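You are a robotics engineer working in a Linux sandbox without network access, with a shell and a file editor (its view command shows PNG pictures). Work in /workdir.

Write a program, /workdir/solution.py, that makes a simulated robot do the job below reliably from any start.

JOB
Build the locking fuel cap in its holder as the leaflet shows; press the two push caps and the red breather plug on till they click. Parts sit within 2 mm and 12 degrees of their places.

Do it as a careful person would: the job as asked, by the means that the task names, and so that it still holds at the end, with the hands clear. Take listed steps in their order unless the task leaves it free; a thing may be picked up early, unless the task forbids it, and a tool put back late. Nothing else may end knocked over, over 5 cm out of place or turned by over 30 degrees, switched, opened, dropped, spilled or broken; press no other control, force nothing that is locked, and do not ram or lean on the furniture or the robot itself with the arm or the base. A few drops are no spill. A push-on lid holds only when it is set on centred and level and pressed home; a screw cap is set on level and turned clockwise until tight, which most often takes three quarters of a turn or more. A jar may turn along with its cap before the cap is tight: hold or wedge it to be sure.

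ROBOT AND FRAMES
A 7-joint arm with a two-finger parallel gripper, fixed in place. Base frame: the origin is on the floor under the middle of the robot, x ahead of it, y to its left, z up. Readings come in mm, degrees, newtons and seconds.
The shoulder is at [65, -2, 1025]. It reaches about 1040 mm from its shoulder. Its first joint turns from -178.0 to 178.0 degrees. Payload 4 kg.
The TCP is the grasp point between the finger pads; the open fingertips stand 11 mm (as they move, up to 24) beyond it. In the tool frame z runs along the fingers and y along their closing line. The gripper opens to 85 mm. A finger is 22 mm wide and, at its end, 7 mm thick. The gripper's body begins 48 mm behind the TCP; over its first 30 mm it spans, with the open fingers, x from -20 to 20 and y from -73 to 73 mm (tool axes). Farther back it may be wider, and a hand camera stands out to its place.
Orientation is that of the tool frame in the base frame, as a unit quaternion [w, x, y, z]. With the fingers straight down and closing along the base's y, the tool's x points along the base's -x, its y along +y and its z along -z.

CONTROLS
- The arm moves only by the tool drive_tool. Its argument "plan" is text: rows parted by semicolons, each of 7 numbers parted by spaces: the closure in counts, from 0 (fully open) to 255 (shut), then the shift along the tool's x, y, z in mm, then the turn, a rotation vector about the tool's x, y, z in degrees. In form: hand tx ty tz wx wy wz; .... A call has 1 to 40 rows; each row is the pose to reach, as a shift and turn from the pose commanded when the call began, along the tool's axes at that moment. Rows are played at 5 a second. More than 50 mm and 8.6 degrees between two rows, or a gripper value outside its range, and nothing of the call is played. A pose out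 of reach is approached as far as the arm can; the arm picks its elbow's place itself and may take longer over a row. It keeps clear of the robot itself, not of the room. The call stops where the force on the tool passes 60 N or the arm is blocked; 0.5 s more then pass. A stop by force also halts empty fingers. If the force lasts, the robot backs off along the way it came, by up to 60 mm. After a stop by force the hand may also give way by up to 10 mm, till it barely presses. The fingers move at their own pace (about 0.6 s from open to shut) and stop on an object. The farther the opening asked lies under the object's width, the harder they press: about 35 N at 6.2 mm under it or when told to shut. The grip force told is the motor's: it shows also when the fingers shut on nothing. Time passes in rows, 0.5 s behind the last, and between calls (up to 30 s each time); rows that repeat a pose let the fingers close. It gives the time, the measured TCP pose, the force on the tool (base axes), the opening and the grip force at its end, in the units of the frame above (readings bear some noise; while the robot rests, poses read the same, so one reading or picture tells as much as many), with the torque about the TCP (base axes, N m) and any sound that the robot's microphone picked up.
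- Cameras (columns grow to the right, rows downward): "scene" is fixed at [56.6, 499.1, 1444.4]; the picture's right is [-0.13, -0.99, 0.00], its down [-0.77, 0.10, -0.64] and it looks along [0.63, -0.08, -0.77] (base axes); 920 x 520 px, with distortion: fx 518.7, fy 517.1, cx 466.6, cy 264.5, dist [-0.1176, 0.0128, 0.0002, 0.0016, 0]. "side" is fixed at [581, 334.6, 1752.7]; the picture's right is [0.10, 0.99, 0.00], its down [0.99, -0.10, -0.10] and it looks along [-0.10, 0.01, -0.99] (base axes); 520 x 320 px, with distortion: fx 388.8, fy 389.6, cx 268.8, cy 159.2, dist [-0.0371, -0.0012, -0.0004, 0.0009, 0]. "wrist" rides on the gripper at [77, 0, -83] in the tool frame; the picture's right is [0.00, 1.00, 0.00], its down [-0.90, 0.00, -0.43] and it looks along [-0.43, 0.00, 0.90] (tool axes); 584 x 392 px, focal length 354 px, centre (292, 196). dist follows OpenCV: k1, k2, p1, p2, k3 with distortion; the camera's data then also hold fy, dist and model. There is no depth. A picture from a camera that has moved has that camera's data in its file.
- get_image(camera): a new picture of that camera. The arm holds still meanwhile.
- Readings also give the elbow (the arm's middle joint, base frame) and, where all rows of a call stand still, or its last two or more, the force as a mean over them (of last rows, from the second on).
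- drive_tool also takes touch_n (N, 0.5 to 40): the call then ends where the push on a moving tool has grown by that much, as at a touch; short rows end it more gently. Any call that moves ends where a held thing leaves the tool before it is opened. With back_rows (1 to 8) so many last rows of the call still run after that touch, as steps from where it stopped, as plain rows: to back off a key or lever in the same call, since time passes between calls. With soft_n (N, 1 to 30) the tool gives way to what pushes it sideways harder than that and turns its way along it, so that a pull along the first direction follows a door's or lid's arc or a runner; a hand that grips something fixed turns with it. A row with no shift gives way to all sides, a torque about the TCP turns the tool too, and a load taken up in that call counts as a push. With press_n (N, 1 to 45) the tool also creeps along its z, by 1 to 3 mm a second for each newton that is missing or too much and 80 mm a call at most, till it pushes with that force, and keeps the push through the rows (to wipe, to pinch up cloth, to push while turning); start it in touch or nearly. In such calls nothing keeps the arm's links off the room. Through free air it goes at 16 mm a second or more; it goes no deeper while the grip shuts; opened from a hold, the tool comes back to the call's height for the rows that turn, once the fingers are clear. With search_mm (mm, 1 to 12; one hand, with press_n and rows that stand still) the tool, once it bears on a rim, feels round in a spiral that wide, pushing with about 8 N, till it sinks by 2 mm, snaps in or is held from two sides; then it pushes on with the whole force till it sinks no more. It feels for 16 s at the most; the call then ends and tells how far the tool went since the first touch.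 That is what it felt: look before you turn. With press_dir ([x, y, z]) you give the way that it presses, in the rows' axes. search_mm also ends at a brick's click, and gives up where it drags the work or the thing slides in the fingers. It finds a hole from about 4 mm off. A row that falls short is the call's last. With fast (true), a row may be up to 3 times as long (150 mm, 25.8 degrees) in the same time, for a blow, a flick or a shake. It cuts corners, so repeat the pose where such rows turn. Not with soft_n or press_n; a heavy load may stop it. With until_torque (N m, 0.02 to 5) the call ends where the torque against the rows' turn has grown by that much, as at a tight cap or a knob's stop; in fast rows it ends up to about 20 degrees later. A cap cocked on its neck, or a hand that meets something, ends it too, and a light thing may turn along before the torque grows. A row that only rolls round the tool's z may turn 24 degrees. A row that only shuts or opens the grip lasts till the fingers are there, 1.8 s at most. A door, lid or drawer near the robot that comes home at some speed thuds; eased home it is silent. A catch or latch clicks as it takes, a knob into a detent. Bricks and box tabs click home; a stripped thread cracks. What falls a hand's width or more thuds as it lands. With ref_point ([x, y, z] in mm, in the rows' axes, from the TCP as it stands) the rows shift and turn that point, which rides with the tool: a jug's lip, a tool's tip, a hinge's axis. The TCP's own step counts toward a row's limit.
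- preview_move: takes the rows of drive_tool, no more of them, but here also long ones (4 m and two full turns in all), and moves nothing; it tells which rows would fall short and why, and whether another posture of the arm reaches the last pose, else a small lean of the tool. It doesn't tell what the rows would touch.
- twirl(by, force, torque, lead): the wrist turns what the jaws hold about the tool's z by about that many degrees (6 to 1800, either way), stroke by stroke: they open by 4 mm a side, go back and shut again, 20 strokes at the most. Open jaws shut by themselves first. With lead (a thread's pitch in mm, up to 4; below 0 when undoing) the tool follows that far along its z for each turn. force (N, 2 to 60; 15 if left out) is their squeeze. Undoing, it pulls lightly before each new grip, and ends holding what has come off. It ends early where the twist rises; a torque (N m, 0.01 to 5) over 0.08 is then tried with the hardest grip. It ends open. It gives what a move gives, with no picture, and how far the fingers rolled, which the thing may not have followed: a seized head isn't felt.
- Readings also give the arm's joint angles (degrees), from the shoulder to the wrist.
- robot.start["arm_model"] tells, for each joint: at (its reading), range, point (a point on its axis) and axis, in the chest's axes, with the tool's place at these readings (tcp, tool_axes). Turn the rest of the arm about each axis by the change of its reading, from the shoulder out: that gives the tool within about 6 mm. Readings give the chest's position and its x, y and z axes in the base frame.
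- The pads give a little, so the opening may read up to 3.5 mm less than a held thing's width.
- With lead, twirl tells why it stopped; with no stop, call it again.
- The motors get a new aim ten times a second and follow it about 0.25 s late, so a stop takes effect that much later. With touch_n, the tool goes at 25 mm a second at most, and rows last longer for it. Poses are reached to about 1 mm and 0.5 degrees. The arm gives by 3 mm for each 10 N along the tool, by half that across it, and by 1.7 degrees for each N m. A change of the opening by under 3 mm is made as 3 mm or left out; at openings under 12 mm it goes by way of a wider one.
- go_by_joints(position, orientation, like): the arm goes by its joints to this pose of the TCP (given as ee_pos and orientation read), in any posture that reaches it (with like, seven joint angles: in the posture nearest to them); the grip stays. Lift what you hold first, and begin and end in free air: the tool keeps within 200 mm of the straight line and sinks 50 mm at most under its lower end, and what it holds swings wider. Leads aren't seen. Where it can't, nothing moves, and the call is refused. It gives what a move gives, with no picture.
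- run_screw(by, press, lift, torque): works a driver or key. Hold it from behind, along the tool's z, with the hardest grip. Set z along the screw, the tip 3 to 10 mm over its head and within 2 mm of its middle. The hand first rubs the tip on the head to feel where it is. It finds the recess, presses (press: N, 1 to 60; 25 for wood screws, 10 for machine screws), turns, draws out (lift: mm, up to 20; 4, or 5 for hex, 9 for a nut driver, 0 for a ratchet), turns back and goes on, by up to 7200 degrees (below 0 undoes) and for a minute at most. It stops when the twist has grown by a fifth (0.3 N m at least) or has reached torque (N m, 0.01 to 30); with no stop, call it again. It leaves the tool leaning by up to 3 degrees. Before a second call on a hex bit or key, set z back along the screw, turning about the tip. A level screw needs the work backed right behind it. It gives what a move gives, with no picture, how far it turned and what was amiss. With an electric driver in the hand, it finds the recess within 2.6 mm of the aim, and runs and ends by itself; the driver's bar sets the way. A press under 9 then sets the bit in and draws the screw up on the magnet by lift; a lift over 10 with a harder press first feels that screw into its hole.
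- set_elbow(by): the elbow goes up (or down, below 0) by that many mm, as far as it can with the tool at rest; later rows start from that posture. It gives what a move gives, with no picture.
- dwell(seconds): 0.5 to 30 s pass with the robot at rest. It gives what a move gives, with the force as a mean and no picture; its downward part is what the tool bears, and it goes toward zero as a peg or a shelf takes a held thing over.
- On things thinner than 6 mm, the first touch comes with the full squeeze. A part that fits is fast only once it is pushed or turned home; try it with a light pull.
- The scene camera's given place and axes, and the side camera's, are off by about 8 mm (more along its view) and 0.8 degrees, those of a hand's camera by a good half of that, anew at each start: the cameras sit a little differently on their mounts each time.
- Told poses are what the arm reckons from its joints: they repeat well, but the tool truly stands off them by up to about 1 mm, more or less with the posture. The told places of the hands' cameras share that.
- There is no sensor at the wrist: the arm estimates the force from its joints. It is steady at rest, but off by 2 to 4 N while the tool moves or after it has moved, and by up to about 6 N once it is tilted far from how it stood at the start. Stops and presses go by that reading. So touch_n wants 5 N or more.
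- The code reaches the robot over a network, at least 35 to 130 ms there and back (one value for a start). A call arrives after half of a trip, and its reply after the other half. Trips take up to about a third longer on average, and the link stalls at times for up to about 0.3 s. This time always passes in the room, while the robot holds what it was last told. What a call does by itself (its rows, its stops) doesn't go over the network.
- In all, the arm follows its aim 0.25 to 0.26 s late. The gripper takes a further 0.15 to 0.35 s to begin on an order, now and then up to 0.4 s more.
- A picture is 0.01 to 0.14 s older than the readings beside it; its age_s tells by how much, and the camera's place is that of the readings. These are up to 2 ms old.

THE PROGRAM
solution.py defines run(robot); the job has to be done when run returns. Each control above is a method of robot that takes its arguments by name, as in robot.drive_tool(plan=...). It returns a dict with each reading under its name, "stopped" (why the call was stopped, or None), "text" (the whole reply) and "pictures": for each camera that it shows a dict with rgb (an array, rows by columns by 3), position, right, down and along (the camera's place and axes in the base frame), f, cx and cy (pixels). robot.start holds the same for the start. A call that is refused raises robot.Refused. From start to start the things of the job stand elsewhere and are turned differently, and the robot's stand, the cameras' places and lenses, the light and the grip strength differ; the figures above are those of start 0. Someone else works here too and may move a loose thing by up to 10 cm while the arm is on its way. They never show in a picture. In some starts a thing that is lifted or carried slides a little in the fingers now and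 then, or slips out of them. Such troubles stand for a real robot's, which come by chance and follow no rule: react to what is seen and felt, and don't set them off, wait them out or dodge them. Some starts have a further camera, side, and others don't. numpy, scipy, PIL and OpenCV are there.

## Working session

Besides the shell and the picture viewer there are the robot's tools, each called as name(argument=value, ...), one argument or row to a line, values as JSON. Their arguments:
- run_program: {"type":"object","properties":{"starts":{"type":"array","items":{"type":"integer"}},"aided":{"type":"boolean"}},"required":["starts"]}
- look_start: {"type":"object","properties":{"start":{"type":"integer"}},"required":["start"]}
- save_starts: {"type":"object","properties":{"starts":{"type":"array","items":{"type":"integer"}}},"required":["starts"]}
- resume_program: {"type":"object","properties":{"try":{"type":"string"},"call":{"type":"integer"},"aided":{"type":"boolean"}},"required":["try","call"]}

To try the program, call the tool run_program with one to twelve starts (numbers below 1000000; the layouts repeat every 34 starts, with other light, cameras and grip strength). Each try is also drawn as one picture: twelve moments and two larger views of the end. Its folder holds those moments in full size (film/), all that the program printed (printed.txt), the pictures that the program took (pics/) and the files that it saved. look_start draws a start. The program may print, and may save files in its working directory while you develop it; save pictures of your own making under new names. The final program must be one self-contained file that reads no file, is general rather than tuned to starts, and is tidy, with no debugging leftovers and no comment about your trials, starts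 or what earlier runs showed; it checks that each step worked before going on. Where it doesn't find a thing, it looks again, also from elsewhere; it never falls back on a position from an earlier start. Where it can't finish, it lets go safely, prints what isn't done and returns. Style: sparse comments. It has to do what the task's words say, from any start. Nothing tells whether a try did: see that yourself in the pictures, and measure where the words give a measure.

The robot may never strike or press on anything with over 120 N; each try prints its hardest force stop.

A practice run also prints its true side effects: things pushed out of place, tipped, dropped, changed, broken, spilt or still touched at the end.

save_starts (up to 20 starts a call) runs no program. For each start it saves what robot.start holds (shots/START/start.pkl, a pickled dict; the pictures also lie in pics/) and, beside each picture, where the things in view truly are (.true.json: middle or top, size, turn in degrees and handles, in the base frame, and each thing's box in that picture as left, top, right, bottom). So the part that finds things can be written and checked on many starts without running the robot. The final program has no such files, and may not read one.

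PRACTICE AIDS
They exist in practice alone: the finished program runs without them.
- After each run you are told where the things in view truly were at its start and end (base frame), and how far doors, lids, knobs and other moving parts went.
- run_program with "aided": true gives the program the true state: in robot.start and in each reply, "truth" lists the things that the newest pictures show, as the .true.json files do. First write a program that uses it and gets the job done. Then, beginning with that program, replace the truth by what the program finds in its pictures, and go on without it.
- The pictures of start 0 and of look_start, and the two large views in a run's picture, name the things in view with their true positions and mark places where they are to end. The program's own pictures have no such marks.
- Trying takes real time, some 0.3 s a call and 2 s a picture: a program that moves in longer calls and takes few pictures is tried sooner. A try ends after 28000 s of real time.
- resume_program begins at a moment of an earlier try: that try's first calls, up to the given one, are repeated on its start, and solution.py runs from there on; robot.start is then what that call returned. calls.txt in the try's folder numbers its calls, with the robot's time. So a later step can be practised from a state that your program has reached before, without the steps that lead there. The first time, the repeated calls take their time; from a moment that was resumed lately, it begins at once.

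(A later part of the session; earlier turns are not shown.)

```bash
cd /workdir; cat > tr.py <<'E'
import pickle,json,glob,os
def truth(i):
    out={}
    for f in glob.glob(f'shots/{i}/pics/*.true.json'):
        for a in json.load(open(f))['things']:
            out[(a['name'],tuple(a['centre']))]=a
    return list(out.values())
def start(i): return pickle.load(open(f'shots/{i}/start.pkl','rb'))
E
python3 -c "
from tr import *
import collections
D=collections.defaultdict(list)
for i in list(range(39))+[40]:
    s=start(i)
    print(i,list(s['pictures']),s['ee_pos'],end=' | ')
    for a in truth(i):
        D[a['name']].append((i,a))
        if a['tilt']!=0: print(a['name'],a['centre'],a['yaw'],a['tilt'],end='; ')
    print()
import numpy as np
for n,l in D.items():
    c=np.array([a['centre'] for i,a in l])
    print(n,len(l),c.min(0),c.max(0),collections.Counter(tuple(a['foot_top_z']) for i,a in l),set(tuple(a['size']) for i,a in l), set(k for i,a in l for k in a))
"
```

```text
0 ['scene', 'wrist', 'side'] [167.3, 336.7, 1090.6] | 
1 ['scene', 'wrist', 'side'] [378.0, 261.6, 1072.3] | 
2 ['scene', 'wrist', 'side'] [452.9, -80.2, 1075.8] | 
3 ['scene', 'wrist', 'side'] [509.7, 72.1, 1048.2] | 
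4 ['scene', 'wrist', 'side'] [233.5, 396.3, 1071.7] | 
5 ['scene', 'wrist', 'side'] [457.2, -55.0, 1073.5] | 
6 ['scene', 'wrist', 'side'] [263.6, 376.8, 1088.7] | fuel cap barrel [673.0, 219.0, 747.0] -156.0 90; 
7 ['scene', 'wrist', 'side'] [526.0, 136.0, 1009.4] | breather plug [678.0, 264.0, 747.0] 20.0 90; 
8 ['scene', 'wrist', 'side'] [369.6, 203.8, 1084.6] | breather plug [524.0, 96.0, 746.0] -159.0 180; 
9 ['scene', 'wrist', 'side'] [336.9, 312.8, 1060.6] | 
10 ['scene', 'wrist', 'side'] [466.2, 278.7, 1017.8] | 
11 ['scene', 'wrist', 'side'] [319.8, 330.5, 1069.6] | 
12 ['scene', 'wrist', 'side'] [179.5, 330.6, 1092.6] | 
13 ['scene', 'wrist', 'side'] [306.8, 342.7, 1074.6] | breather plug [559.0, 47.0, 746.0] 12.0 180; 
14 ['scene', 'wrist', 'side'] [350.1, 239.6, 1015.0] | 
15 ['scene', 'wrist', 'side'] [485.2, 243.9, 989.3] | 
16 ['scene', 'wrist', 'side'] [491.0, -133.9, 1036.2] | 
17 ['scene', 'wrist', 'side'] [445.2, 111.4, 1005.4] | push cap [548.0, 265.0, 745.0] -126.0 180; 
18 ['scene', 'wrist', 'side'] [216.2, 405.6, 1043.7] | 
19 ['scene', 'wrist', 'side'] [340.3, 309.0, 1055.3] | 
20 ['scene', 'wrist', 'side'] [509.8, -88.7, 1000.0] | 
21 ['scene', 'wrist', 'side'] [408.9, 248.0, 1095.0] | 
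22 ['scene', 'wrist', 'side'] [466.1, 279.8, 992.5] | fuel cap barrel [678.0, 251.0, 747.0] 128.0 90; latch body [389.0, 444.0, 753.0] 151.0 13; breather plug [582.0, 60.0, 746.0] 59.0 180; 
23 ['scene', 'wrist', 'side'] [519.7, 159.2, 1003.3] | 
24 ['scene', 'wrist', 'side'] [539.7, -63.2, 1002.5] | 
25 ['scene', 'wrist', 'side'] [454.8, 69.3, 1025.9] | 
26 ['scene', 'wrist', 'side'] [316.2, 319.2, 1062.9] | 
27 ['scene', 'wrist', 'side'] [487.6, -43.8, 1083.8] | 
28 ['scene', 'wrist', 'side'] [206.8, 410.8, 1038.3] | 
29 ['scene', 'wrist', 'side'] [482.7, 248.8, 998.2] | 
30 ['scene', 'wrist', 'side'] [464.4, 282.6, 1016.5] | 
31 ['scene', 'wrist', 'side'] [446.7, 205.8, 1072.2] | 
32 ['scene', 'wrist', 'side'] [432.2, 156.9, 1032.7] | 
33 ['scene', 'wrist', 'side'] [543.3, 16.8, 994.9] | 
34 ['scene', 'wrist', 'side'] [452.1, -84.5, 1041.3] | 
35 ['scene', 'wrist', 'side'] [170.7, 426.8, 1053.4] | 
36 ['scene', 'wrist', 'side'] [473.8, -21.2, 1039.8] | 
37 ['scene', 'wrist', 'side'] [430.1, -162.6, 1071.0] | 
38 ['scene', 'wrist', 'side'] [359.5, 287.5, 996.2] | 
40 ['scene', 'wrist', 'side'] [458.9, 33.7, 1078.5] | fuel cap barrel [673.0, 219.0, 747.0] -156.0 90; 
fuel cap barrel 40 [340. -64. 747.] [771. 506. 767.] Counter({(740.0, 770.0): 33, (752.0, 782.0): 4, (736.0, 758.0): 3}) {(18.0, 14.0, 30.0)} {'tilt', 'foot_top_z', 'name', 'box', 'yaw', 'size', 'centre'}
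seal spring 40 [196. 417. 763.] [472. 692. 763.] Counter({(760.0, 766.0): 40}) {(49.0, 49.0, 6.0)} {'tilt', 'foot_top_z', 'name', 'box', 'yaw', 'size', 'centre'}
seal plate 40 [273. 351. 761.] [523. 620. 761.] Counter({(760.0, 762.0): 40}) {(60.0, 60.0, 2.0)} {'tilt', 'foot_top_z', 'name', 'box', 'yaw', 'size', 'centre'}
rubber gasket 40 [139. 332. 762.] [388. 629. 762.] Counter({(760.0, 765.0): 40}) {(58.0, 58.0, 5.0)} {'tilt', 'foot_top_z', 'name', 'box', 'yaw', 'size', 'centre'}
latch body 40 [ 98. 104. 749.] [687. 617. 761.] Counter({(740.0, 758.0): 38, (739.0, 767.0): 1, (752.0, 770.0): 1}) {(42.0, 42.0, 18.0)} {'tilt', 'foot_top_z', 'name', 'box', 'yaw', 'size', 'centre'}
drive cam 40 [337. -25. 745.] [842. 504. 757.] Counter({(740.0, 750.0): 33, (752.0, 762.0): 7}) {(13.0, 13.0, 10.0)} {'tilt', 'foot_top_z', 'name', 'box', 'yaw', 'size', 'centre'}
brass latch 80 [476.   5. 757.] [782. 318. 757.] Counter({(752.0, 762.0): 80}) {(20.0, 14.0, 10.0)} {'tilt', 'foot_top_z', 'name', 'box', 'yaw', 'size', 'centre'}
latch cover 40 [476. 106. 761.] [757. 375. 761.] Counter({(760.0, 762.0): 40}) {(42.0, 42.0, 2.0)} {'tilt', 'foot_top_z', 'name', 'box', 'yaw', 'size', 'centre'}
push cap 78 [335. -62. 745.] [845. 546. 757.] Counter({(740.0, 749.0): 72, (752.0, 761.0): 5, (748.0, 758.0): 1}) {(12.0, 12.0, 10.0)} {'tilt', 'foot_top_z', 'name', 'box', 'yaw', 'size', 'centre'}
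breather plug 40 [389. -67. 746.] [842. 491. 758.] Counter({(740.0, 752.0): 28, (752.0, 764.0): 11, (740.0, 754.0): 1}) {(14.0, 14.0, 12.0)} {'tilt', 'foot_top_z', 'name', 'box', 'yaw', 'size', 'centre'}
ring board 25 [206. 356. 751.] [455. 576. 751.] Counter({(740.0, 762.0): 25}) {(190.0, 190.0, 22.0)} {'tilt', 'foot_top_z', 'name', 'box', 'yaw', 'size', 'centre'}
fuel cap shell 27 [416. 253. 771.] [593. 465. 771.] Counter({(748.0, 794.0): 27}) {(78.0, 78.0, 46.0)} {'tilt', 'foot_top_z', 'name', 'box', 'yaw', 'size', 'centre'}
latch board 24 [478.  30. 751.] [736. 297. 751.] Counter({(740.0, 762.0): 24}) {(190.0, 190.0, 22.0)} {'tilt', 'foot_top_z', 'name', 'box', 'yaw', 'size', 'centre'}
leaflet 6 [521. 414. 873.] [838. 607. 873.] Counter({(740.0, 1005.0): 6}) {(420.0, 193.0, 265.0)} {'tilt', 'foot_top_z', 'name', 'box', 'yaw', 'size', 'centre'}
white-marked lever 1 [ 901. -127.  761.] [ 901. -127.  761.] Counter({(760.0, 762.0): 1}) {(77.0, 29.0, 2.0)} {'tilt', 'foot_top_z', 'name', 'box', 'yaw', 'size', 'centre'}
```

```bash
cd /workdir; cat > base.py <<'E'
import numpy as np, pickle, json
from scipy.spatial.transform import Rotation as Rot
def q2R(q): return Rot.from_quat([q[1],q[2],q[3],q[0]]).as_matrix()
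def R2q(R):
    q=Rot.from_matrix(R).as_quat(); return [float(q[3]),float(q[0]),float(q[1]),float(q[2])]
def Rz(a): return Rot.from_euler('z',a,degrees=True).as_matrix()
def Ry(a): return Rot.from_euler('y',a,degrees=True).as_matrix()
def Rx(a): return Rot.from_euler('x',a,degrees=True).as_matrix()
DOWN=np.diag([-1.,1,-1])
CP=np.array([77,0,-83.]); CA=np.array([-0.4312,0,0.9023])
class Arm:
    def __init__(s,robot):
        s.r=robot; s.grip=0; s.take(robot.start); s.n=0; s.shots=[]
    def take(s,o):
        s.o=o; s.p=np.array(o['ee_pos'],float); s.R=q2R(o['orientation']); return o
    def rows(s,ways,step=40,astep=8):
        out=[]; p0,R0=s.p,s.R
        for p,R in ways:
            rv=Rot.from_matrix(R0.T@R).as_rotvec()
            n=max(1,int(np.ceil(max(np.linalg.norm(p-p0)/step,np.degrees(np.linalg.norm(rv))/astep))))
            for i in range(1,n+1):
                out.append((p0+(p-p0)*i/n,R0@Rot.from_rotvec(rv*i/n).as_matrix()))
            p0,R0=p,R
        return out
    def play(s,rows,**kw):
        txt=';'.join('%d %.2f %.2f %.2f %.3f %.3f %.3f'%(s.grip,*(s.R.T@(p-s.p)),*Rot.from_matrix(s.R.T@R).as_rotvec(degrees=True)) for p,R in rows)
        return s.take(s.r.drive_tool(plan=txt,**kw))
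    def move(s,p,R=None,step=40,astep=8,hold=0,**kw):
        R=s.R if R is None else R
        rows=s.rows([(np.array(p,float),R)],step,astep); rows+=[rows[-1]]*hold
        while rows:
            o=s.play(rows[:20] if len(rows)>20 else rows,**kw); rows=rows[20:]
            if o['stopped']: print('STOP',o['stopped']); break
        return o
    def shot(s,tag,cam='wrist'):
        o=s.take(s.r.get_image(camera=cam)); d=dict(o['pictures'][cam]); d.update(tag=tag,p=s.p,R=s.R,truth=o.get('truth'),w=o['gripper_width'],q=o['joint angles']); s.shots.append(d); return d
    def view(s,t,d,yaw=0,tilt=0):
        R=Rz(yaw)@DOWN@Ry(tilt)
        return np.array(t,float)-R@(CP+CA*d),R
    def save(s): pickle.dump(s.shots,open('shots.pkl','wb'))
E
cat > e1.py <<'E'
def run(robot):
    a=Arm(robot)
    T={}
    for t in robot.start['truth']: T.setdefault(t['name'],[]).append(t)
    print(T.keys())
    o=a.move([450,330,1000],Rz(32)@DOWN); print(o['text']); print(list(o['pictures']), o.keys())
    sh=np.array([531,365,775.])
    a.shot('over')
    for yaw,tilt in [(32,25.5),(32,0),(32,-20),(-30,0),(90,0),(90,-20),(-30,-20)]:
        p,R=a.view(sh,165,yaw,tilt); o=a.move(p,R,hold=1); print(yaw,tilt,np.round(p-a.p,2),np.round(Rot.from_matrix(a.R.T@R).as_rotvec(degrees=True),2),o['joint angles'],o['force'])
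        a.shot('shell %d %d'%(yaw,tilt))
    for n in ['fuel cap barrel','latch body','drive cam','brass latch','latch cover','push cap','breather plug','seal spring','seal plate','rubber gasket']:
        c=np.array(T[n][0]['centre'])
        a.move([a.p[0],a.p[1],860])
        for k,(yaw,tilt) in enumerate([(32,25.5),(32,-20),(-40,-20)]):
            p,R=a.view(c,160,yaw,tilt)
            if k==0: a.move([p[0],p[1],860],R)
            o=a.move(p,R,hold=1)
            a.shot('%s %d %d'%(n,yaw,tilt))
    a.move([450,330,1000],Rz(32)@DOWN)
    a.save()
E
cat base.py e1.py > solution.py
python3 -c "
from base import *
for t in (25.5,0,-20):
    R=DOWN@Ry(t); print(R@CA, -R@(CP+CA*160))
from tr import *
import cv2
s=start(0); c=s['pictures']['side']
d=c['along']+c['right']*(279-c['cx'])/c['f']+c['down']*(190-c['cy'])/c['f']; print(c['position']+d*(760-c['position'][2])/d[2])
c=s['pictures']['wrist']
d=c['along']+c['right']*(307-c['cx'])/c['f']+c['down']*(348-c['cy'])/c['f']; print(c['position']+d*(760-c['position'][2])/d[2])
"
```

```text
[ 7.44611962e-04  0.00000000e+00 -1.00003909e+00] [33.64750795  0.         51.94232087]
[ 0.4312  0.     -0.9023] [ 8.008  0.    61.368]
[ 0.71380023  0.         -0.70040557] [-13.46403365   0.          60.40595406]
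[559.83379966 362.92997352 760.        ]
[563.64779211 360.13449763 760.        ]
```

```bash
cd /workdir; sed -i 's/\[531,365,775.\]/[562,361,775.]/' e1.py; cat base.py e1.py > solution.py
```

```text
(no output)
```

run_program(
  starts=[0],
  aided=true,
)

```text
start 0: the program crashed; ended at 2 s after 2 calls; force stops 0; side effects: none; picture: runs/003_start0/film.png
truly, at the start (base frame, mm): fuel cap barrel middle [412.0, 339.0, 755.0], turned -75.0 degrees; seal spring middle [364.0, 548.0, 763.0], turned -58.0 degrees; seal plate middle [415.0, 466.0, 761.0], turned -58.0 degrees; rubber gasket middle [282.0, 497.0, 762.0], turned -58.0 degrees; latch body middle [503.0, 573.0, 749.0], turned 21.0 degrees; drive cam middle [602.0, 267.0, 745.0], turned -11.0 degrees; brass latch middle [717.0, 197.0, 757.0], turned -50.0 degrees; brass latch middle [748.0, 148.0, 757.0], turned -64.0 degrees; latch cover middle [748.0, 249.0, 761.0], turned -48.0 degrees; push cap middle [491.0, 318.0, 745.0], turned 162.0 degrees; push cap middle [486.0, 269.0, 745.0], turned 7.0 degrees; breather plug middle [571.0, 458.0, 746.0], turned 97.0 degrees; ring board middle [348.0, 481.0, 751.0], turned -58.0 degrees
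truly, at the end (base frame, mm): fuel cap barrel middle [412.0, 339.0, 755.0], turned -75.0 degrees; seal spring middle [364.0, 548.0, 763.0], turned -58.0 degrees; seal plate middle [415.0, 466.0, 761.0], turned -58.0 degrees; rubber gasket middle [282.0, 497.0, 762.0], turned -58.0 degrees; latch body middle [503.0, 573.0, 749.0], turned 21.0 degrees; drive cam middle [602.0, 267.0, 745.0], turned -11.0 degrees; brass latch middle [717.0, 197.0, 757.0], turned -50.0 degrees; brass latch middle [748.0, 148.0, 757.0], turned -64.0 degrees; latch cover middle [748.0, 249.0, 761.0], turned -48.0 degrees; push cap middle [491.0, 318.0, 745.0], turned 162.0 degrees; push cap middle [486.0, 269.0, 745.0], turned 7.0 degrees; breather plug middle [571.0, 458.0, 746.0], turned 97.0 degrees; fuel cap shell middle [557.0, 359.0, 771.0], turned -45.0 degrees; ring board middle [348.0, 481.0, 751.0], turned -58.0 degrees; latch board middle [733.0, 175.0, 751.0], turned -58.0 degrees; leaflet middle [692.0, 647.0, 873.0], turned -44.0 degrees
dict_keys(['fuel cap barrel', 'seal spring', 'seal plate', 'rubber gasket', 'latch body', 'drive cam', 'brass latch', 'latch cover', 'push cap', 'breather plug', 'ring board'])
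time_s: 2.2
ee_pos: [450.5, 330.4, 999.1]
orientation: [-0.003, -0.277, 0.961, 0.0]
force: [-0.9, 1.0, 0.4]
ft_torque: [-0.1, -0.05, 0.04]
gripper_width: 85.1
finger_force: 0.0
joint angles: [41.9, 29.7, 3.2, 75.2, -1.8, 75.3, 173.6]
elbow: [219.0, 134.8, 1390.0]
joints allow a turn about the tool's z of: [360.0, -10.0]
chest position: [0.1, 0.0, 1024.7]
chest axes: [[1.0, 0.0, -0.0001], [0.0, 1.0, -0.0001], [0.0001, 0.0001, 1.0]]
[] dict_keys(['stopped', 'text', 'time_s', 'ee_pos', 'orientation', 'force', 'ft_torque', 'gripper_width', 'finger_force', 'joint angles', 'elbow', "joints allow a turn about the tool's z of", 'chest position', 'chest axes', 'truth', 'pictures'])
Traceback (most recent call last):
  File "solution.py", line 48, in run
    a.shot('over')
    ~~~~~~^^^^^^^^
  File "solution.py", line 36, in shot
    o=s.take(s.r.get_image(camera=cam)); d=dict(o['pictures'][cam]); d.update(tag=tag,p=s.p,R=s.R,truth=o.get('truth'),w=o['gripper_width'],q=o['joint angles']); s.shots.append(d); return d
  File "solution.py", line 15, in take
    s.o=o; s.p=np.array(o['ee_pos'],float); s.R=q2R(o['orientation']); return o
                        ~^^^^^^^^^^
KeyError: 'ee_pos'
```

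```bash
cd /workdir; ls runs/003_start0 runs/003_start0/*; cat runs/003_start0/calls.txt | cut -c1-300
python3 - <<'E'
s=open('base.py').read()
s=s.replace("o=s.take(s.r.get_image(camera=cam)); d=dict(o['pictures'][cam]); d.update(tag=tag,p=s.p,R=s.R,truth=o.get('truth'),w=o['gripper_width'],q=o['joint angles'])","o=s.r.get_image(camera=cam); d=dict(o['pictures'][cam]); d.update(tag=tag,p=s.p,R=s.R,truth=o.get('truth'),w=s.o['gripper_width'],q=s.o['joint angles'],text=o['text'])")
open('base.py','w').write(s)
s=open('e1.py').read()
s=s.replace("[562,361,775.]","[557,359,775.]").replace("[(32,25.5),(32,0),(32,-20),(-30,0),(90,0),(90,-20),(-30,-20)]","[(-58,25.5),(-58,0),(-58,-20),(0,0),(0,-20),(-140,0),(-140,-20),(-200,-20),(-200,25.5)]")
s=s.replace("Rz(32)","Rz(-58)").replace("[(32,25.5),(32,-20),(-40,-20)]","[(-58,25.5),(-58,-20),(0,-20)]").replace("a.shot('over')","print(a.shot('over')['text'])")
s=s.replace("    a.save()","""    for dx in (-110,0,110):
      for z in (925,820):
        n=Rz(-44); c=np.array([692,647,z])+n@np.array([dx,-90+(z-740)*0.35,0])
        p,R=a.view(c,230,46,-35); o=a.move(p,R,hold=1); print(np.round(p-a.p,1)); a.shot('leaf')
    a.save()""")
open('e1.py','w').write(s)
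E
cat base.py e1.py > solution.py
```

```text
runs/003_start0/calls.txt
runs/003_start0/film.png
runs/003_start0/printed.txt
runs/003_start0/solution.py

runs/003_start0:
calls.txt
film
film.png
pics
printed.txt
solution.py

runs/003_start0/film:
00_0s.png
01_0s.png
02_0s.png
03_0s.png
04_0s.png
05_0s.png
06_2s.png
07_2s.png
08_2s.png
09_2s.png
10_2s.png
11_2s.png

runs/003_start0/pics:
000_scene.json
000_scene.png
000_side.json
000_side.png
000_wrist.json
000_wrist.png
002_wrist.json
002_wrist.png
1 2.2 s drive_tool
2 2.3 s get_image
```

```bash
cd /workdir; sed -i 's/a.view(c,230,46,-35)/a.view(c,230,28,-35)/; s/^    for dx in (-110,0,110):/    a.move([450,330,1000],Rz(10)@DOWN)\n    for dx in (-110,0,110):/' e1.py; cat base.py e1.py > solution.py
```

```text
(no output)
```

run_program(
  starts=[0],
  aided=true,
)

```text
start 0: the program ran to its end; ended at 144 s after 114 calls; force stops 0; side effects: none; picture: runs/004_start0/film.png
truly, at the start (base frame, mm): fuel cap barrel middle [412.0, 339.0, 755.0], turned -75.0 degrees; seal spring middle [364.0, 548.0, 763.0], turned -58.0 degrees; seal plate middle [415.0, 466.0, 761.0], turned -58.0 degrees; rubber gasket middle [282.0, 497.0, 762.0], turned -58.0 degrees; latch body middle [503.0, 573.0, 749.0], turned 21.0 degrees; drive cam middle [602.0, 267.0, 745.0], turned -11.0 degrees; brass latch middle [717.0, 197.0, 757.0], turned -50.0 degrees; brass latch middle [748.0, 148.0, 757.0], turned -64.0 degrees; latch cover middle [748.0, 249.0, 761.0], turned -48.0 degrees; push cap middle [491.0, 318.0, 745.0], turned 162.0 degrees; push cap middle [486.0, 269.0, 745.0], turned 7.0 degrees; breather plug middle [571.0, 458.0, 746.0], turned 97.0 degrees; ring board middle [348.0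, 481.0, 751.0], turned -58.0 degrees
truly, at the end (base frame, mm): fuel cap barrel middle [412.0, 339.0, 755.0], turned -75.0 degrees; seal spring middle [364.0, 548.0, 763.0], turned -58.0 degrees; seal plate middle [415.0, 466.0, 761.0], turned -58.0 degrees; rubber gasket middle [282.0, 497.0, 762.0], turned -58.0 degrees; latch body middle [503.0, 573.0, 749.0], turned 21.0 degrees; drive cam middle [602.0, 267.0, 745.0], turned -11.0 degrees; brass latch middle [717.0, 197.0, 757.0], turned -50.0 degrees; brass latch middle [748.0, 148.0, 757.0], turned -64.0 degrees; latch cover middle [748.0, 249.0, 761.0], turned -48.0 degrees; push cap middle [491.0, 318.0, 745.0], turned 162.0 degrees; push cap middle [486.0, 269.0, 745.0], turned 7.0 degrees; breather plug middle [571.0, 458.0, 746.0], turned 97.0 degrees; leaflet middle [692.0, 647.0, 873.0], turned -44.0 degrees; fuel cap shell middle [557.0, 359.0, 771.0], turned -45.0 degrees; ring board middle [348.0, 481.0, 751.0], turned -58.0 degrees; latch board middle [733.0, 175.0, 751.0], turned -58.0 degrees
dict_keys(['fuel cap barrel', 'seal spring', 'seal plate', 'rubber gasket', 'latch body', 'drive cam', 'brass latch', 'latch cover', 'push cap', 'breather plug', 'ring board'])
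time_s: 2.2
ee_pos: [451.1, 329.6, 999.4]
orientation: [-0.001, 0.486, 0.874, -0.002]
force: [-0.4, 0.6, 1.0]
ft_torque: [-0.1, 0.04, 0.05]
gripper_width: 85.1
finger_force: 0.0
joint angles: [49.8, 30.0, 16.7, 75.6, -8.6, 75.9, 88.8]
elbow: [201.0, 157.8, 1388.0]
joints allow a turn about the tool's z of: [300.0, -100.0]
chest position: [0.2, -0.1, 1024.7]
chest axes: [[1.0, 0.0, -0.0001], [0.0, 1.0, 0.0], [0.0001, 0.0, 1.0]]
[] dict_keys(['stopped', 'text', 'time_s', 'ee_pos', 'orientation', 'force', 'ft_torque', 'gripper_width', 'finger_force', 'joint angles', 'elbow', "joints allow a turn about the tool's z of", 'chest position', 'chest axes', 'truth', 'pictures'])
taken
-58 25.5 [ 0.33 -0.73 -0.36] [ 0.3  -0.34  0.26] [22.3, 55.6, 4.7, 63.2, -31.1, 70.1, 115.8] [0.7, 0.8, 0.3]
-58 0 [ 0.3  -0.66 -0.92] [-0.35  0.32 -0.15] [43.4, 52.2, 17.6, 64.1, -14.9, 66.0, 95.7] [-0.7, -0.3, 0.6]
-58 -20 [-0.33 -0.26  0.31] [ 0.34 -0.01  0.28] [59.1, 57.4, 29.0, 60.2, -4.7, 69.3, 82.4] [0.0, -0.1, -0.5]
0 0 [0.45 0.4  0.18] [ 0.34  0.11 -0.23] [37.2, 51.9, 4.2, 63.4, -3.9, 64.6, 146.8] [-1.0, 0.6, 0.6]
0 -20 [-0.13  0.   -0.09] [-0.3  -0.3   0.29] [52.3, 42.6, 14.3, 89.0, 6.7, 35.0, 132.3] [-0.8, 0.9, 0.2]
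-140 0 [ 0.12 -0.16 -0.92] [-0.03 -0.25 -0.23] [54.0, 54.7, 40.2, 67.2, -34.3, 69.3, 25.3] [0.0, 0.0, -0.1]
-140 -20 [1.45 1.25 1.01] [ 0.21 -1.32  0.14] [37.6, 79.8, 33.9, 3.8, -31.6, 115.7, 5.3] [0.2, 0.0, 0.3]
-200 -20 [ 0.21  0.57 -0.19] [-0.04  0.   -0.35] [35.4, 66.5, 29.7, 38.3, -39.6, 95.6, -37.0] [0.0, 0.2, -0.1]
-200 25.5 [-0.21 -0.19  1.14] [0.04 0.14 0.29] [78.2, 54.7, 51.5, 86.8, -24.9, 42.7, -48.9] [-0.3, 1.1, -1.3]
[-0.5  0.5  0.2]
[ 0.2  0.2 -0.3]
[-0.2  0.2  0.5]
[-0.2 -0.5 -0.7]
[ 0.5 -1.  -0.1]
[0.4 0.  0.5]
```

```bash
cd /workdir; ls runs/004_start0; cat > vw.py <<'E'
import pickle,cv2,numpy as np
def sheet(ims,cols,name,labels=None):
    h=max(i.shape[0] for i in ims); w=max(i.shape[1] for i in ims)
    rows=(len(ims)+cols-1)//cols
    W=np.zeros((rows*h,cols*w,3),np.uint8)
    for k,i in enumerate(ims):
        i=np.ascontiguousarray(i)
        if i.ndim==2: i=np.dstack([i]*3)
        i=i.copy()
        if labels: cv2.putText(i,str(labels[k]),(3,14),cv2.FONT_HERSHEY_SIMPLEX,0.45,(255,255,0),1,cv2.LINE_AA)
        W[k//cols*h:k//cols*h+i.shape[0],k%cols*w:k%cols*w+i.shape[1]]=i
    cv2.imwrite('pics/'+name+'.png',W[...,::-1])
def crop(im,cx,cy,r,z):
    M=np.array([[z,0,(r-cx)*z],[0,z,(r-cy)*z]],float)
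    return cv2.warpAffine(im,M,(int(2*r*z),int(2*r*z)),flags=cv2.INTER_CUBIC)
E
python3 -c "
from vw import *
S=pickle.load(open('runs/004_start0/shots.pkl','rb'))
sheet([s['rgb'] for s in S[-6:]],3,'a')
sheet([crop(s['rgb'],292,196,115,2.2) for s in S[1:10]],3,'b',[s['tag'] for s in S[1:10]])
"
```

```text
calls.txt
film
film.png
pics
printed.txt
shots.pkl
solution.py
```

View /workdir/pics/a.png

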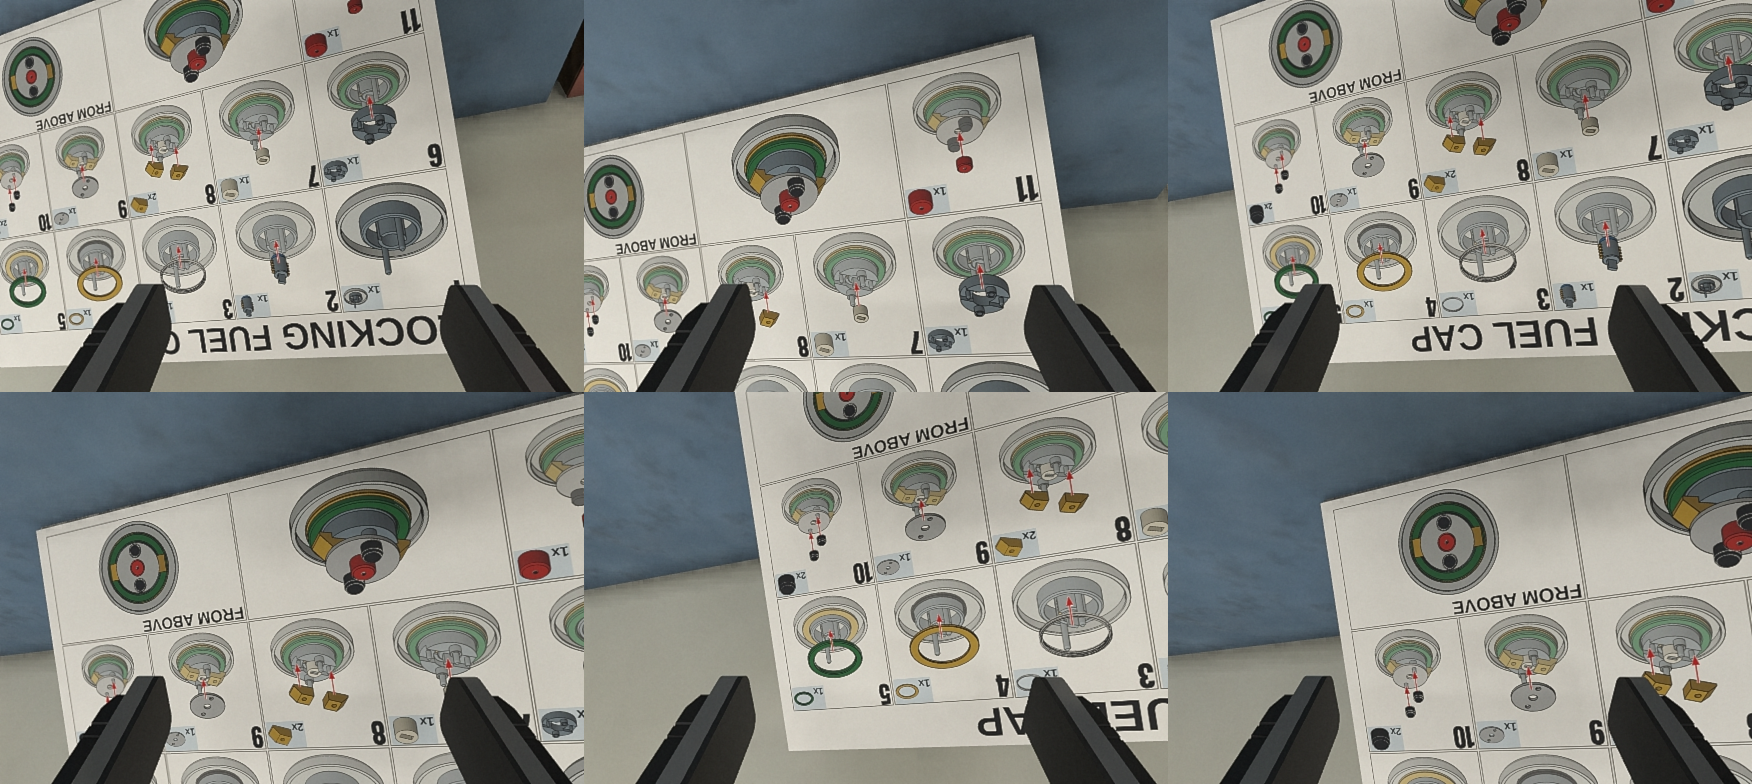

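View /workdir/pics/b.png

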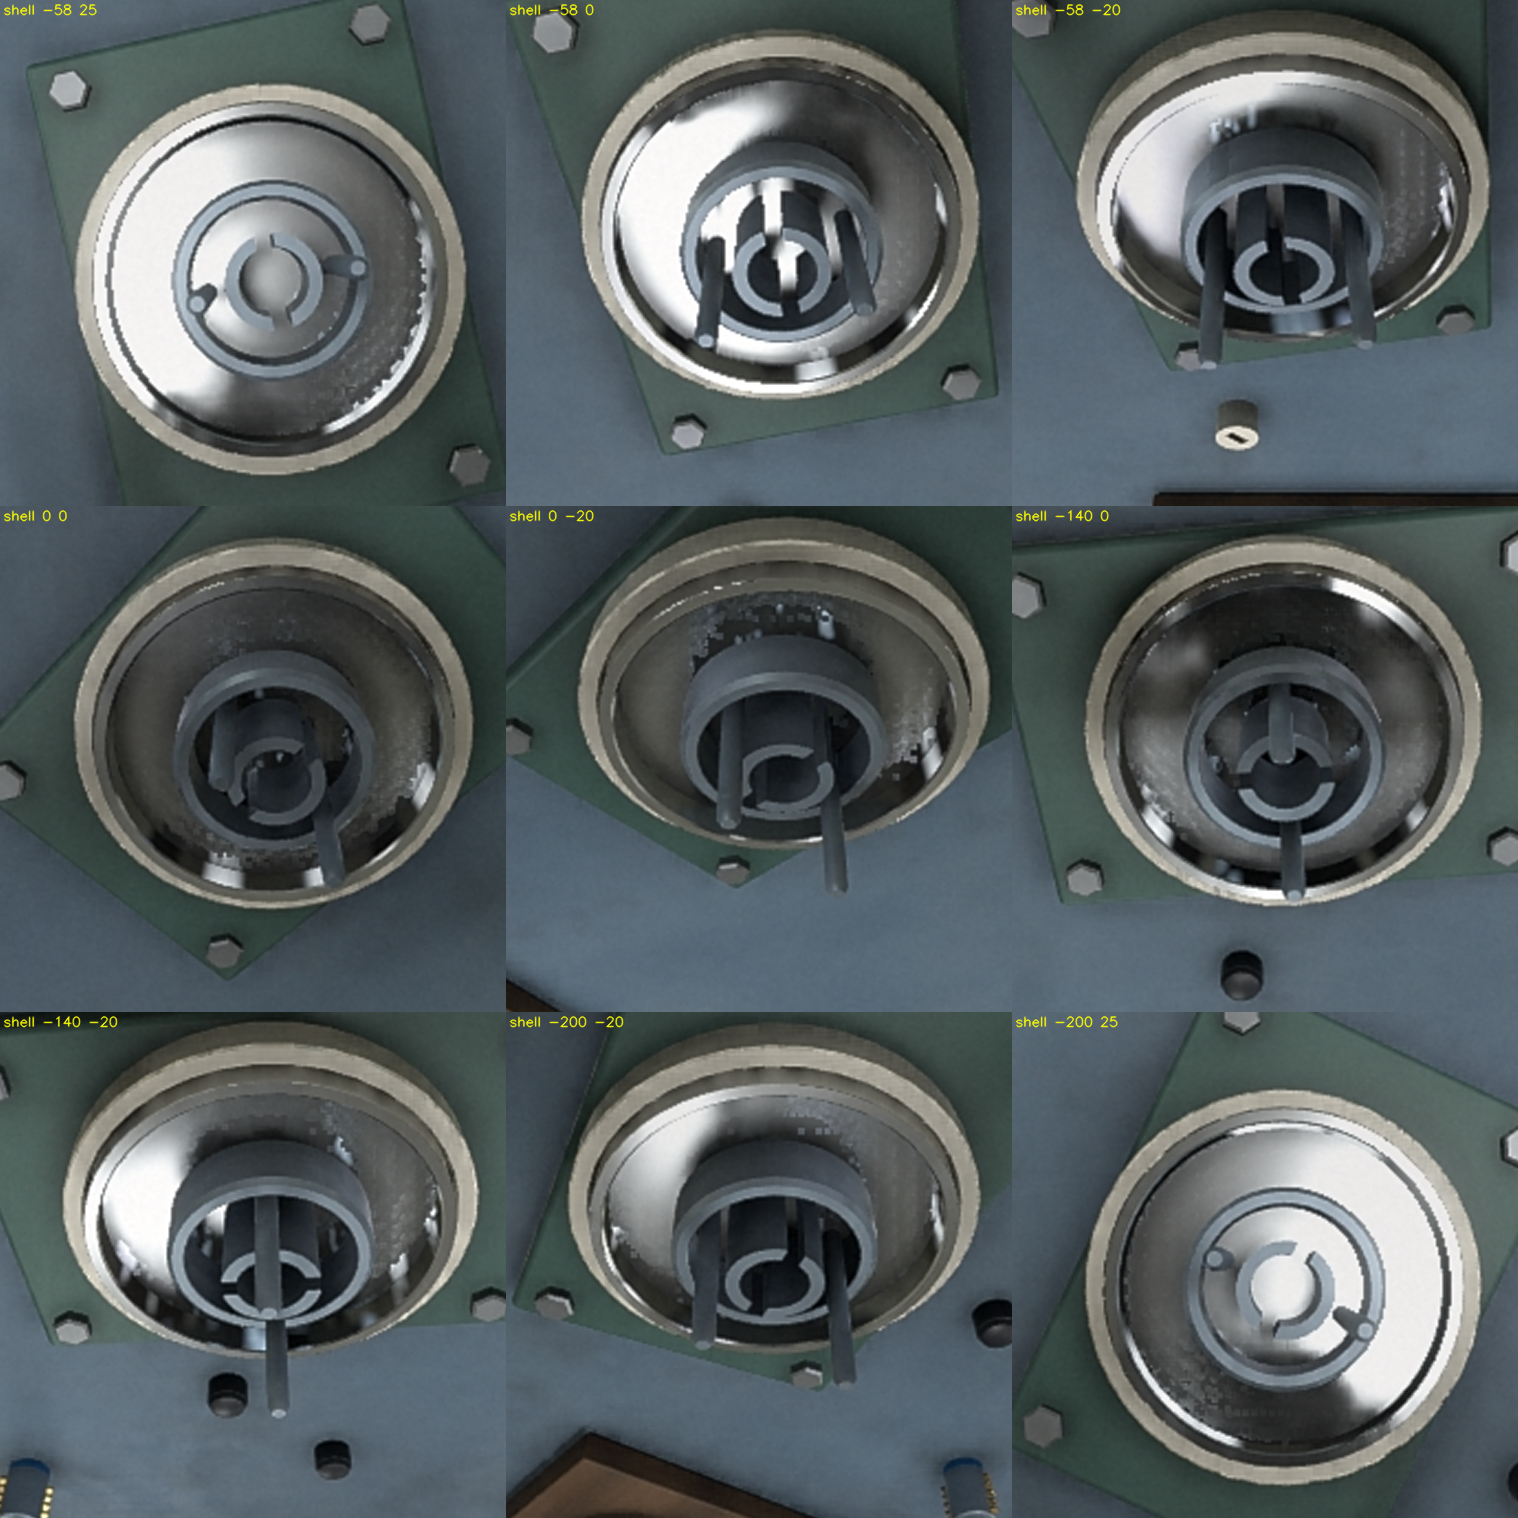

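```bash
cd /workdir; python3 -c "
from vw import *
S=pickle.load(open('runs/004_start0/shots.pkl','rb'))
L=S[10:31]
sheet([crop(s['rgb'],297,196,34 if 'body' not in s['tag'] and 'cover' not in s['tag'] else 56,4.4 if 'body' not in s['tag'] and 'cover' not in s['tag'] else 2.67)[::-1,::-1] for s in L],6,'a',[s['tag'] for s in L])
L=S[31:40]
sheet([crop(s['rgb'],297,196,85,2.2)[::-1,::-1] for s in L],3,'b',[s['tag'] for s in L])
"
```

```text
(no output)
```

View /workdir/pics/a.png

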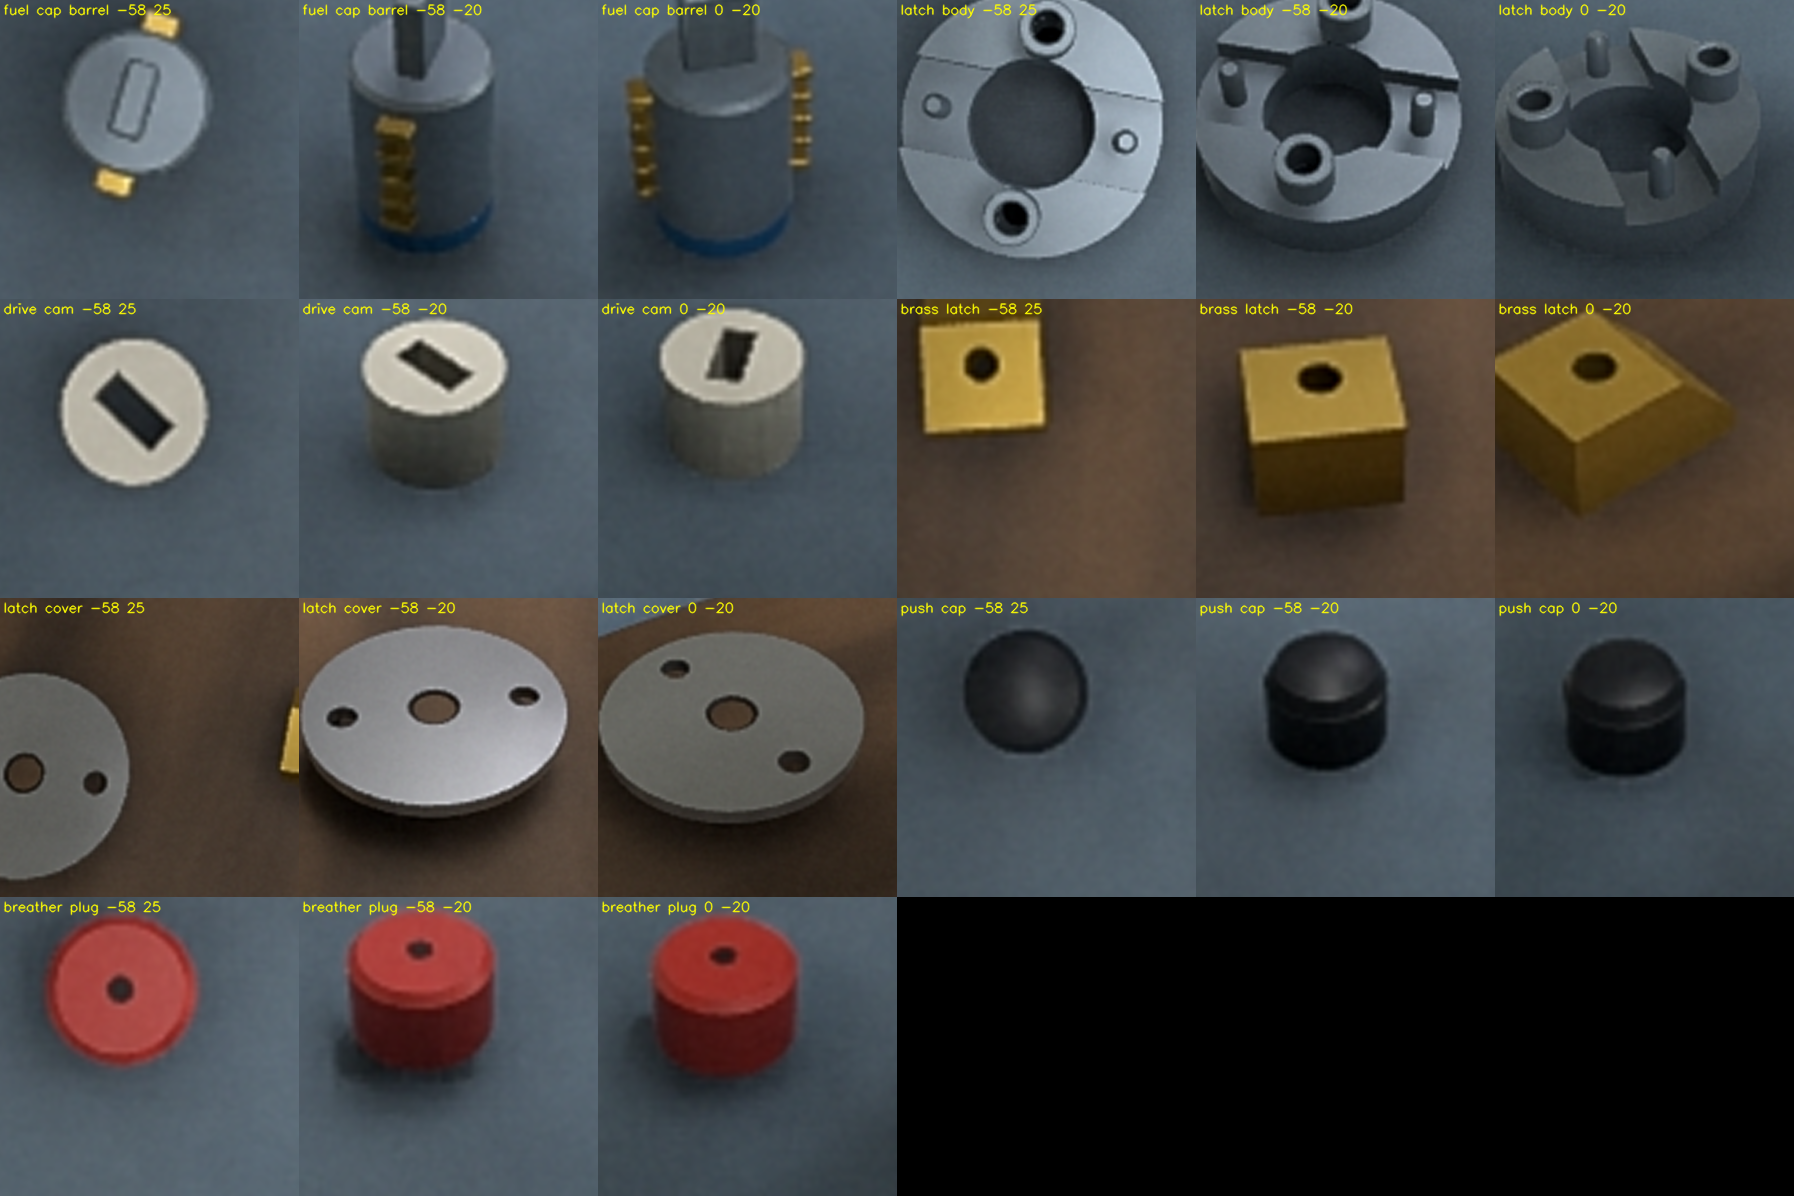

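View /workdir/pics/b.png

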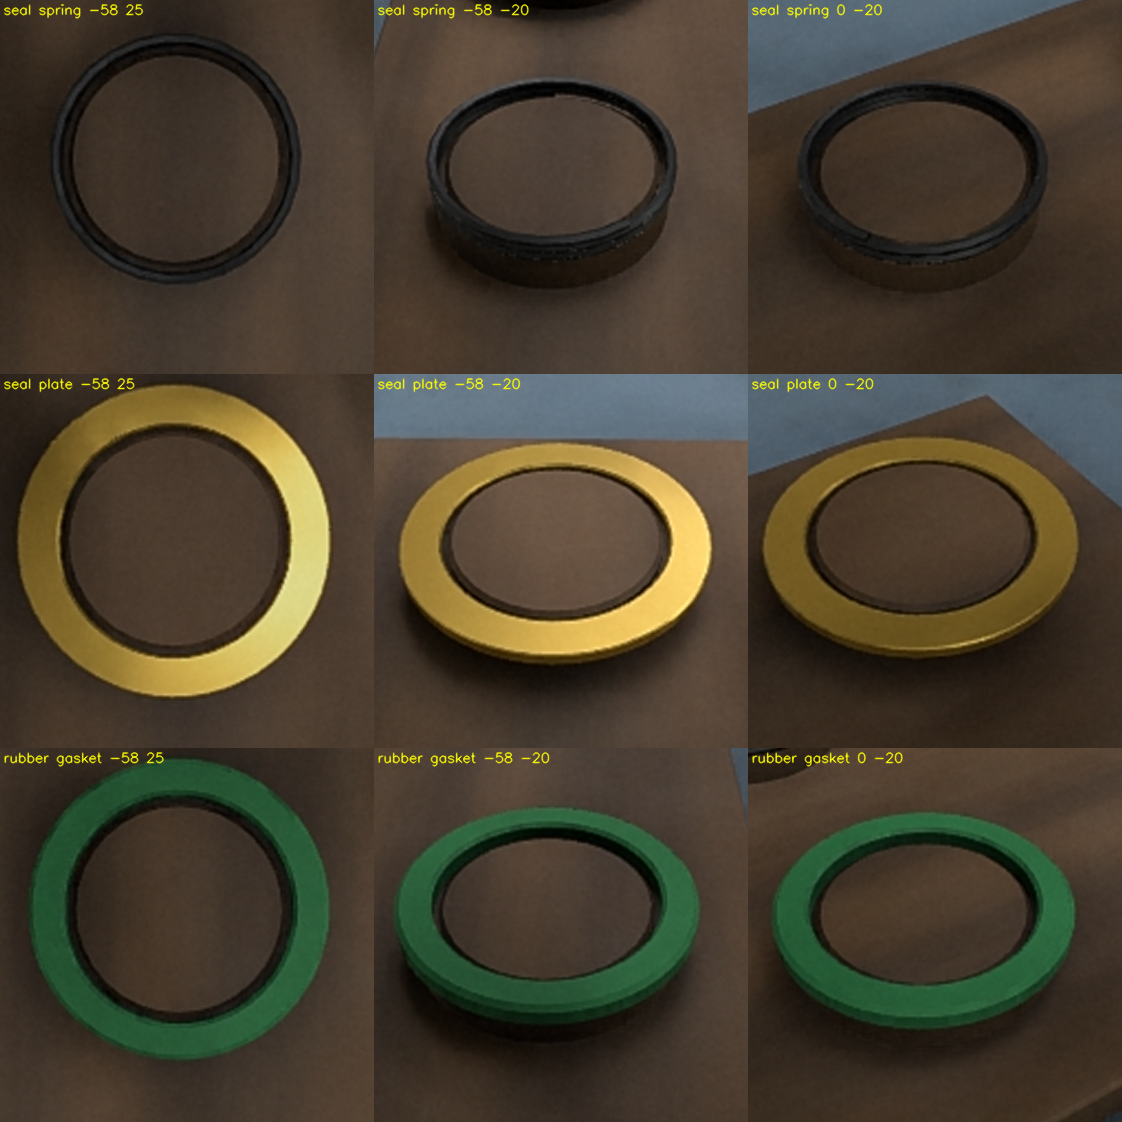

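```bash
cd /workdir; python3 -c "
from vw import *
S=pickle.load(open('runs/004_start0/shots.pkl','rb'))[-6:]
c=lambda k,x,y,r: crop(S[k]['rgb'],x,y,r,220/r)[::-1,::-1]
sheet([c(0,390,225,62),c(2,440,225,52),c(1,395,270,58),c(3,448,275,55),c(3,315,275,52),c(4,470,80,55),c(4,338,105,55),c(4,230,125,50),c(1,368,125,55),c(3,358,140,75),c(5,280,150,60),c(5,490,275,55)],4,'a')
"
```

```text
(no output)
```

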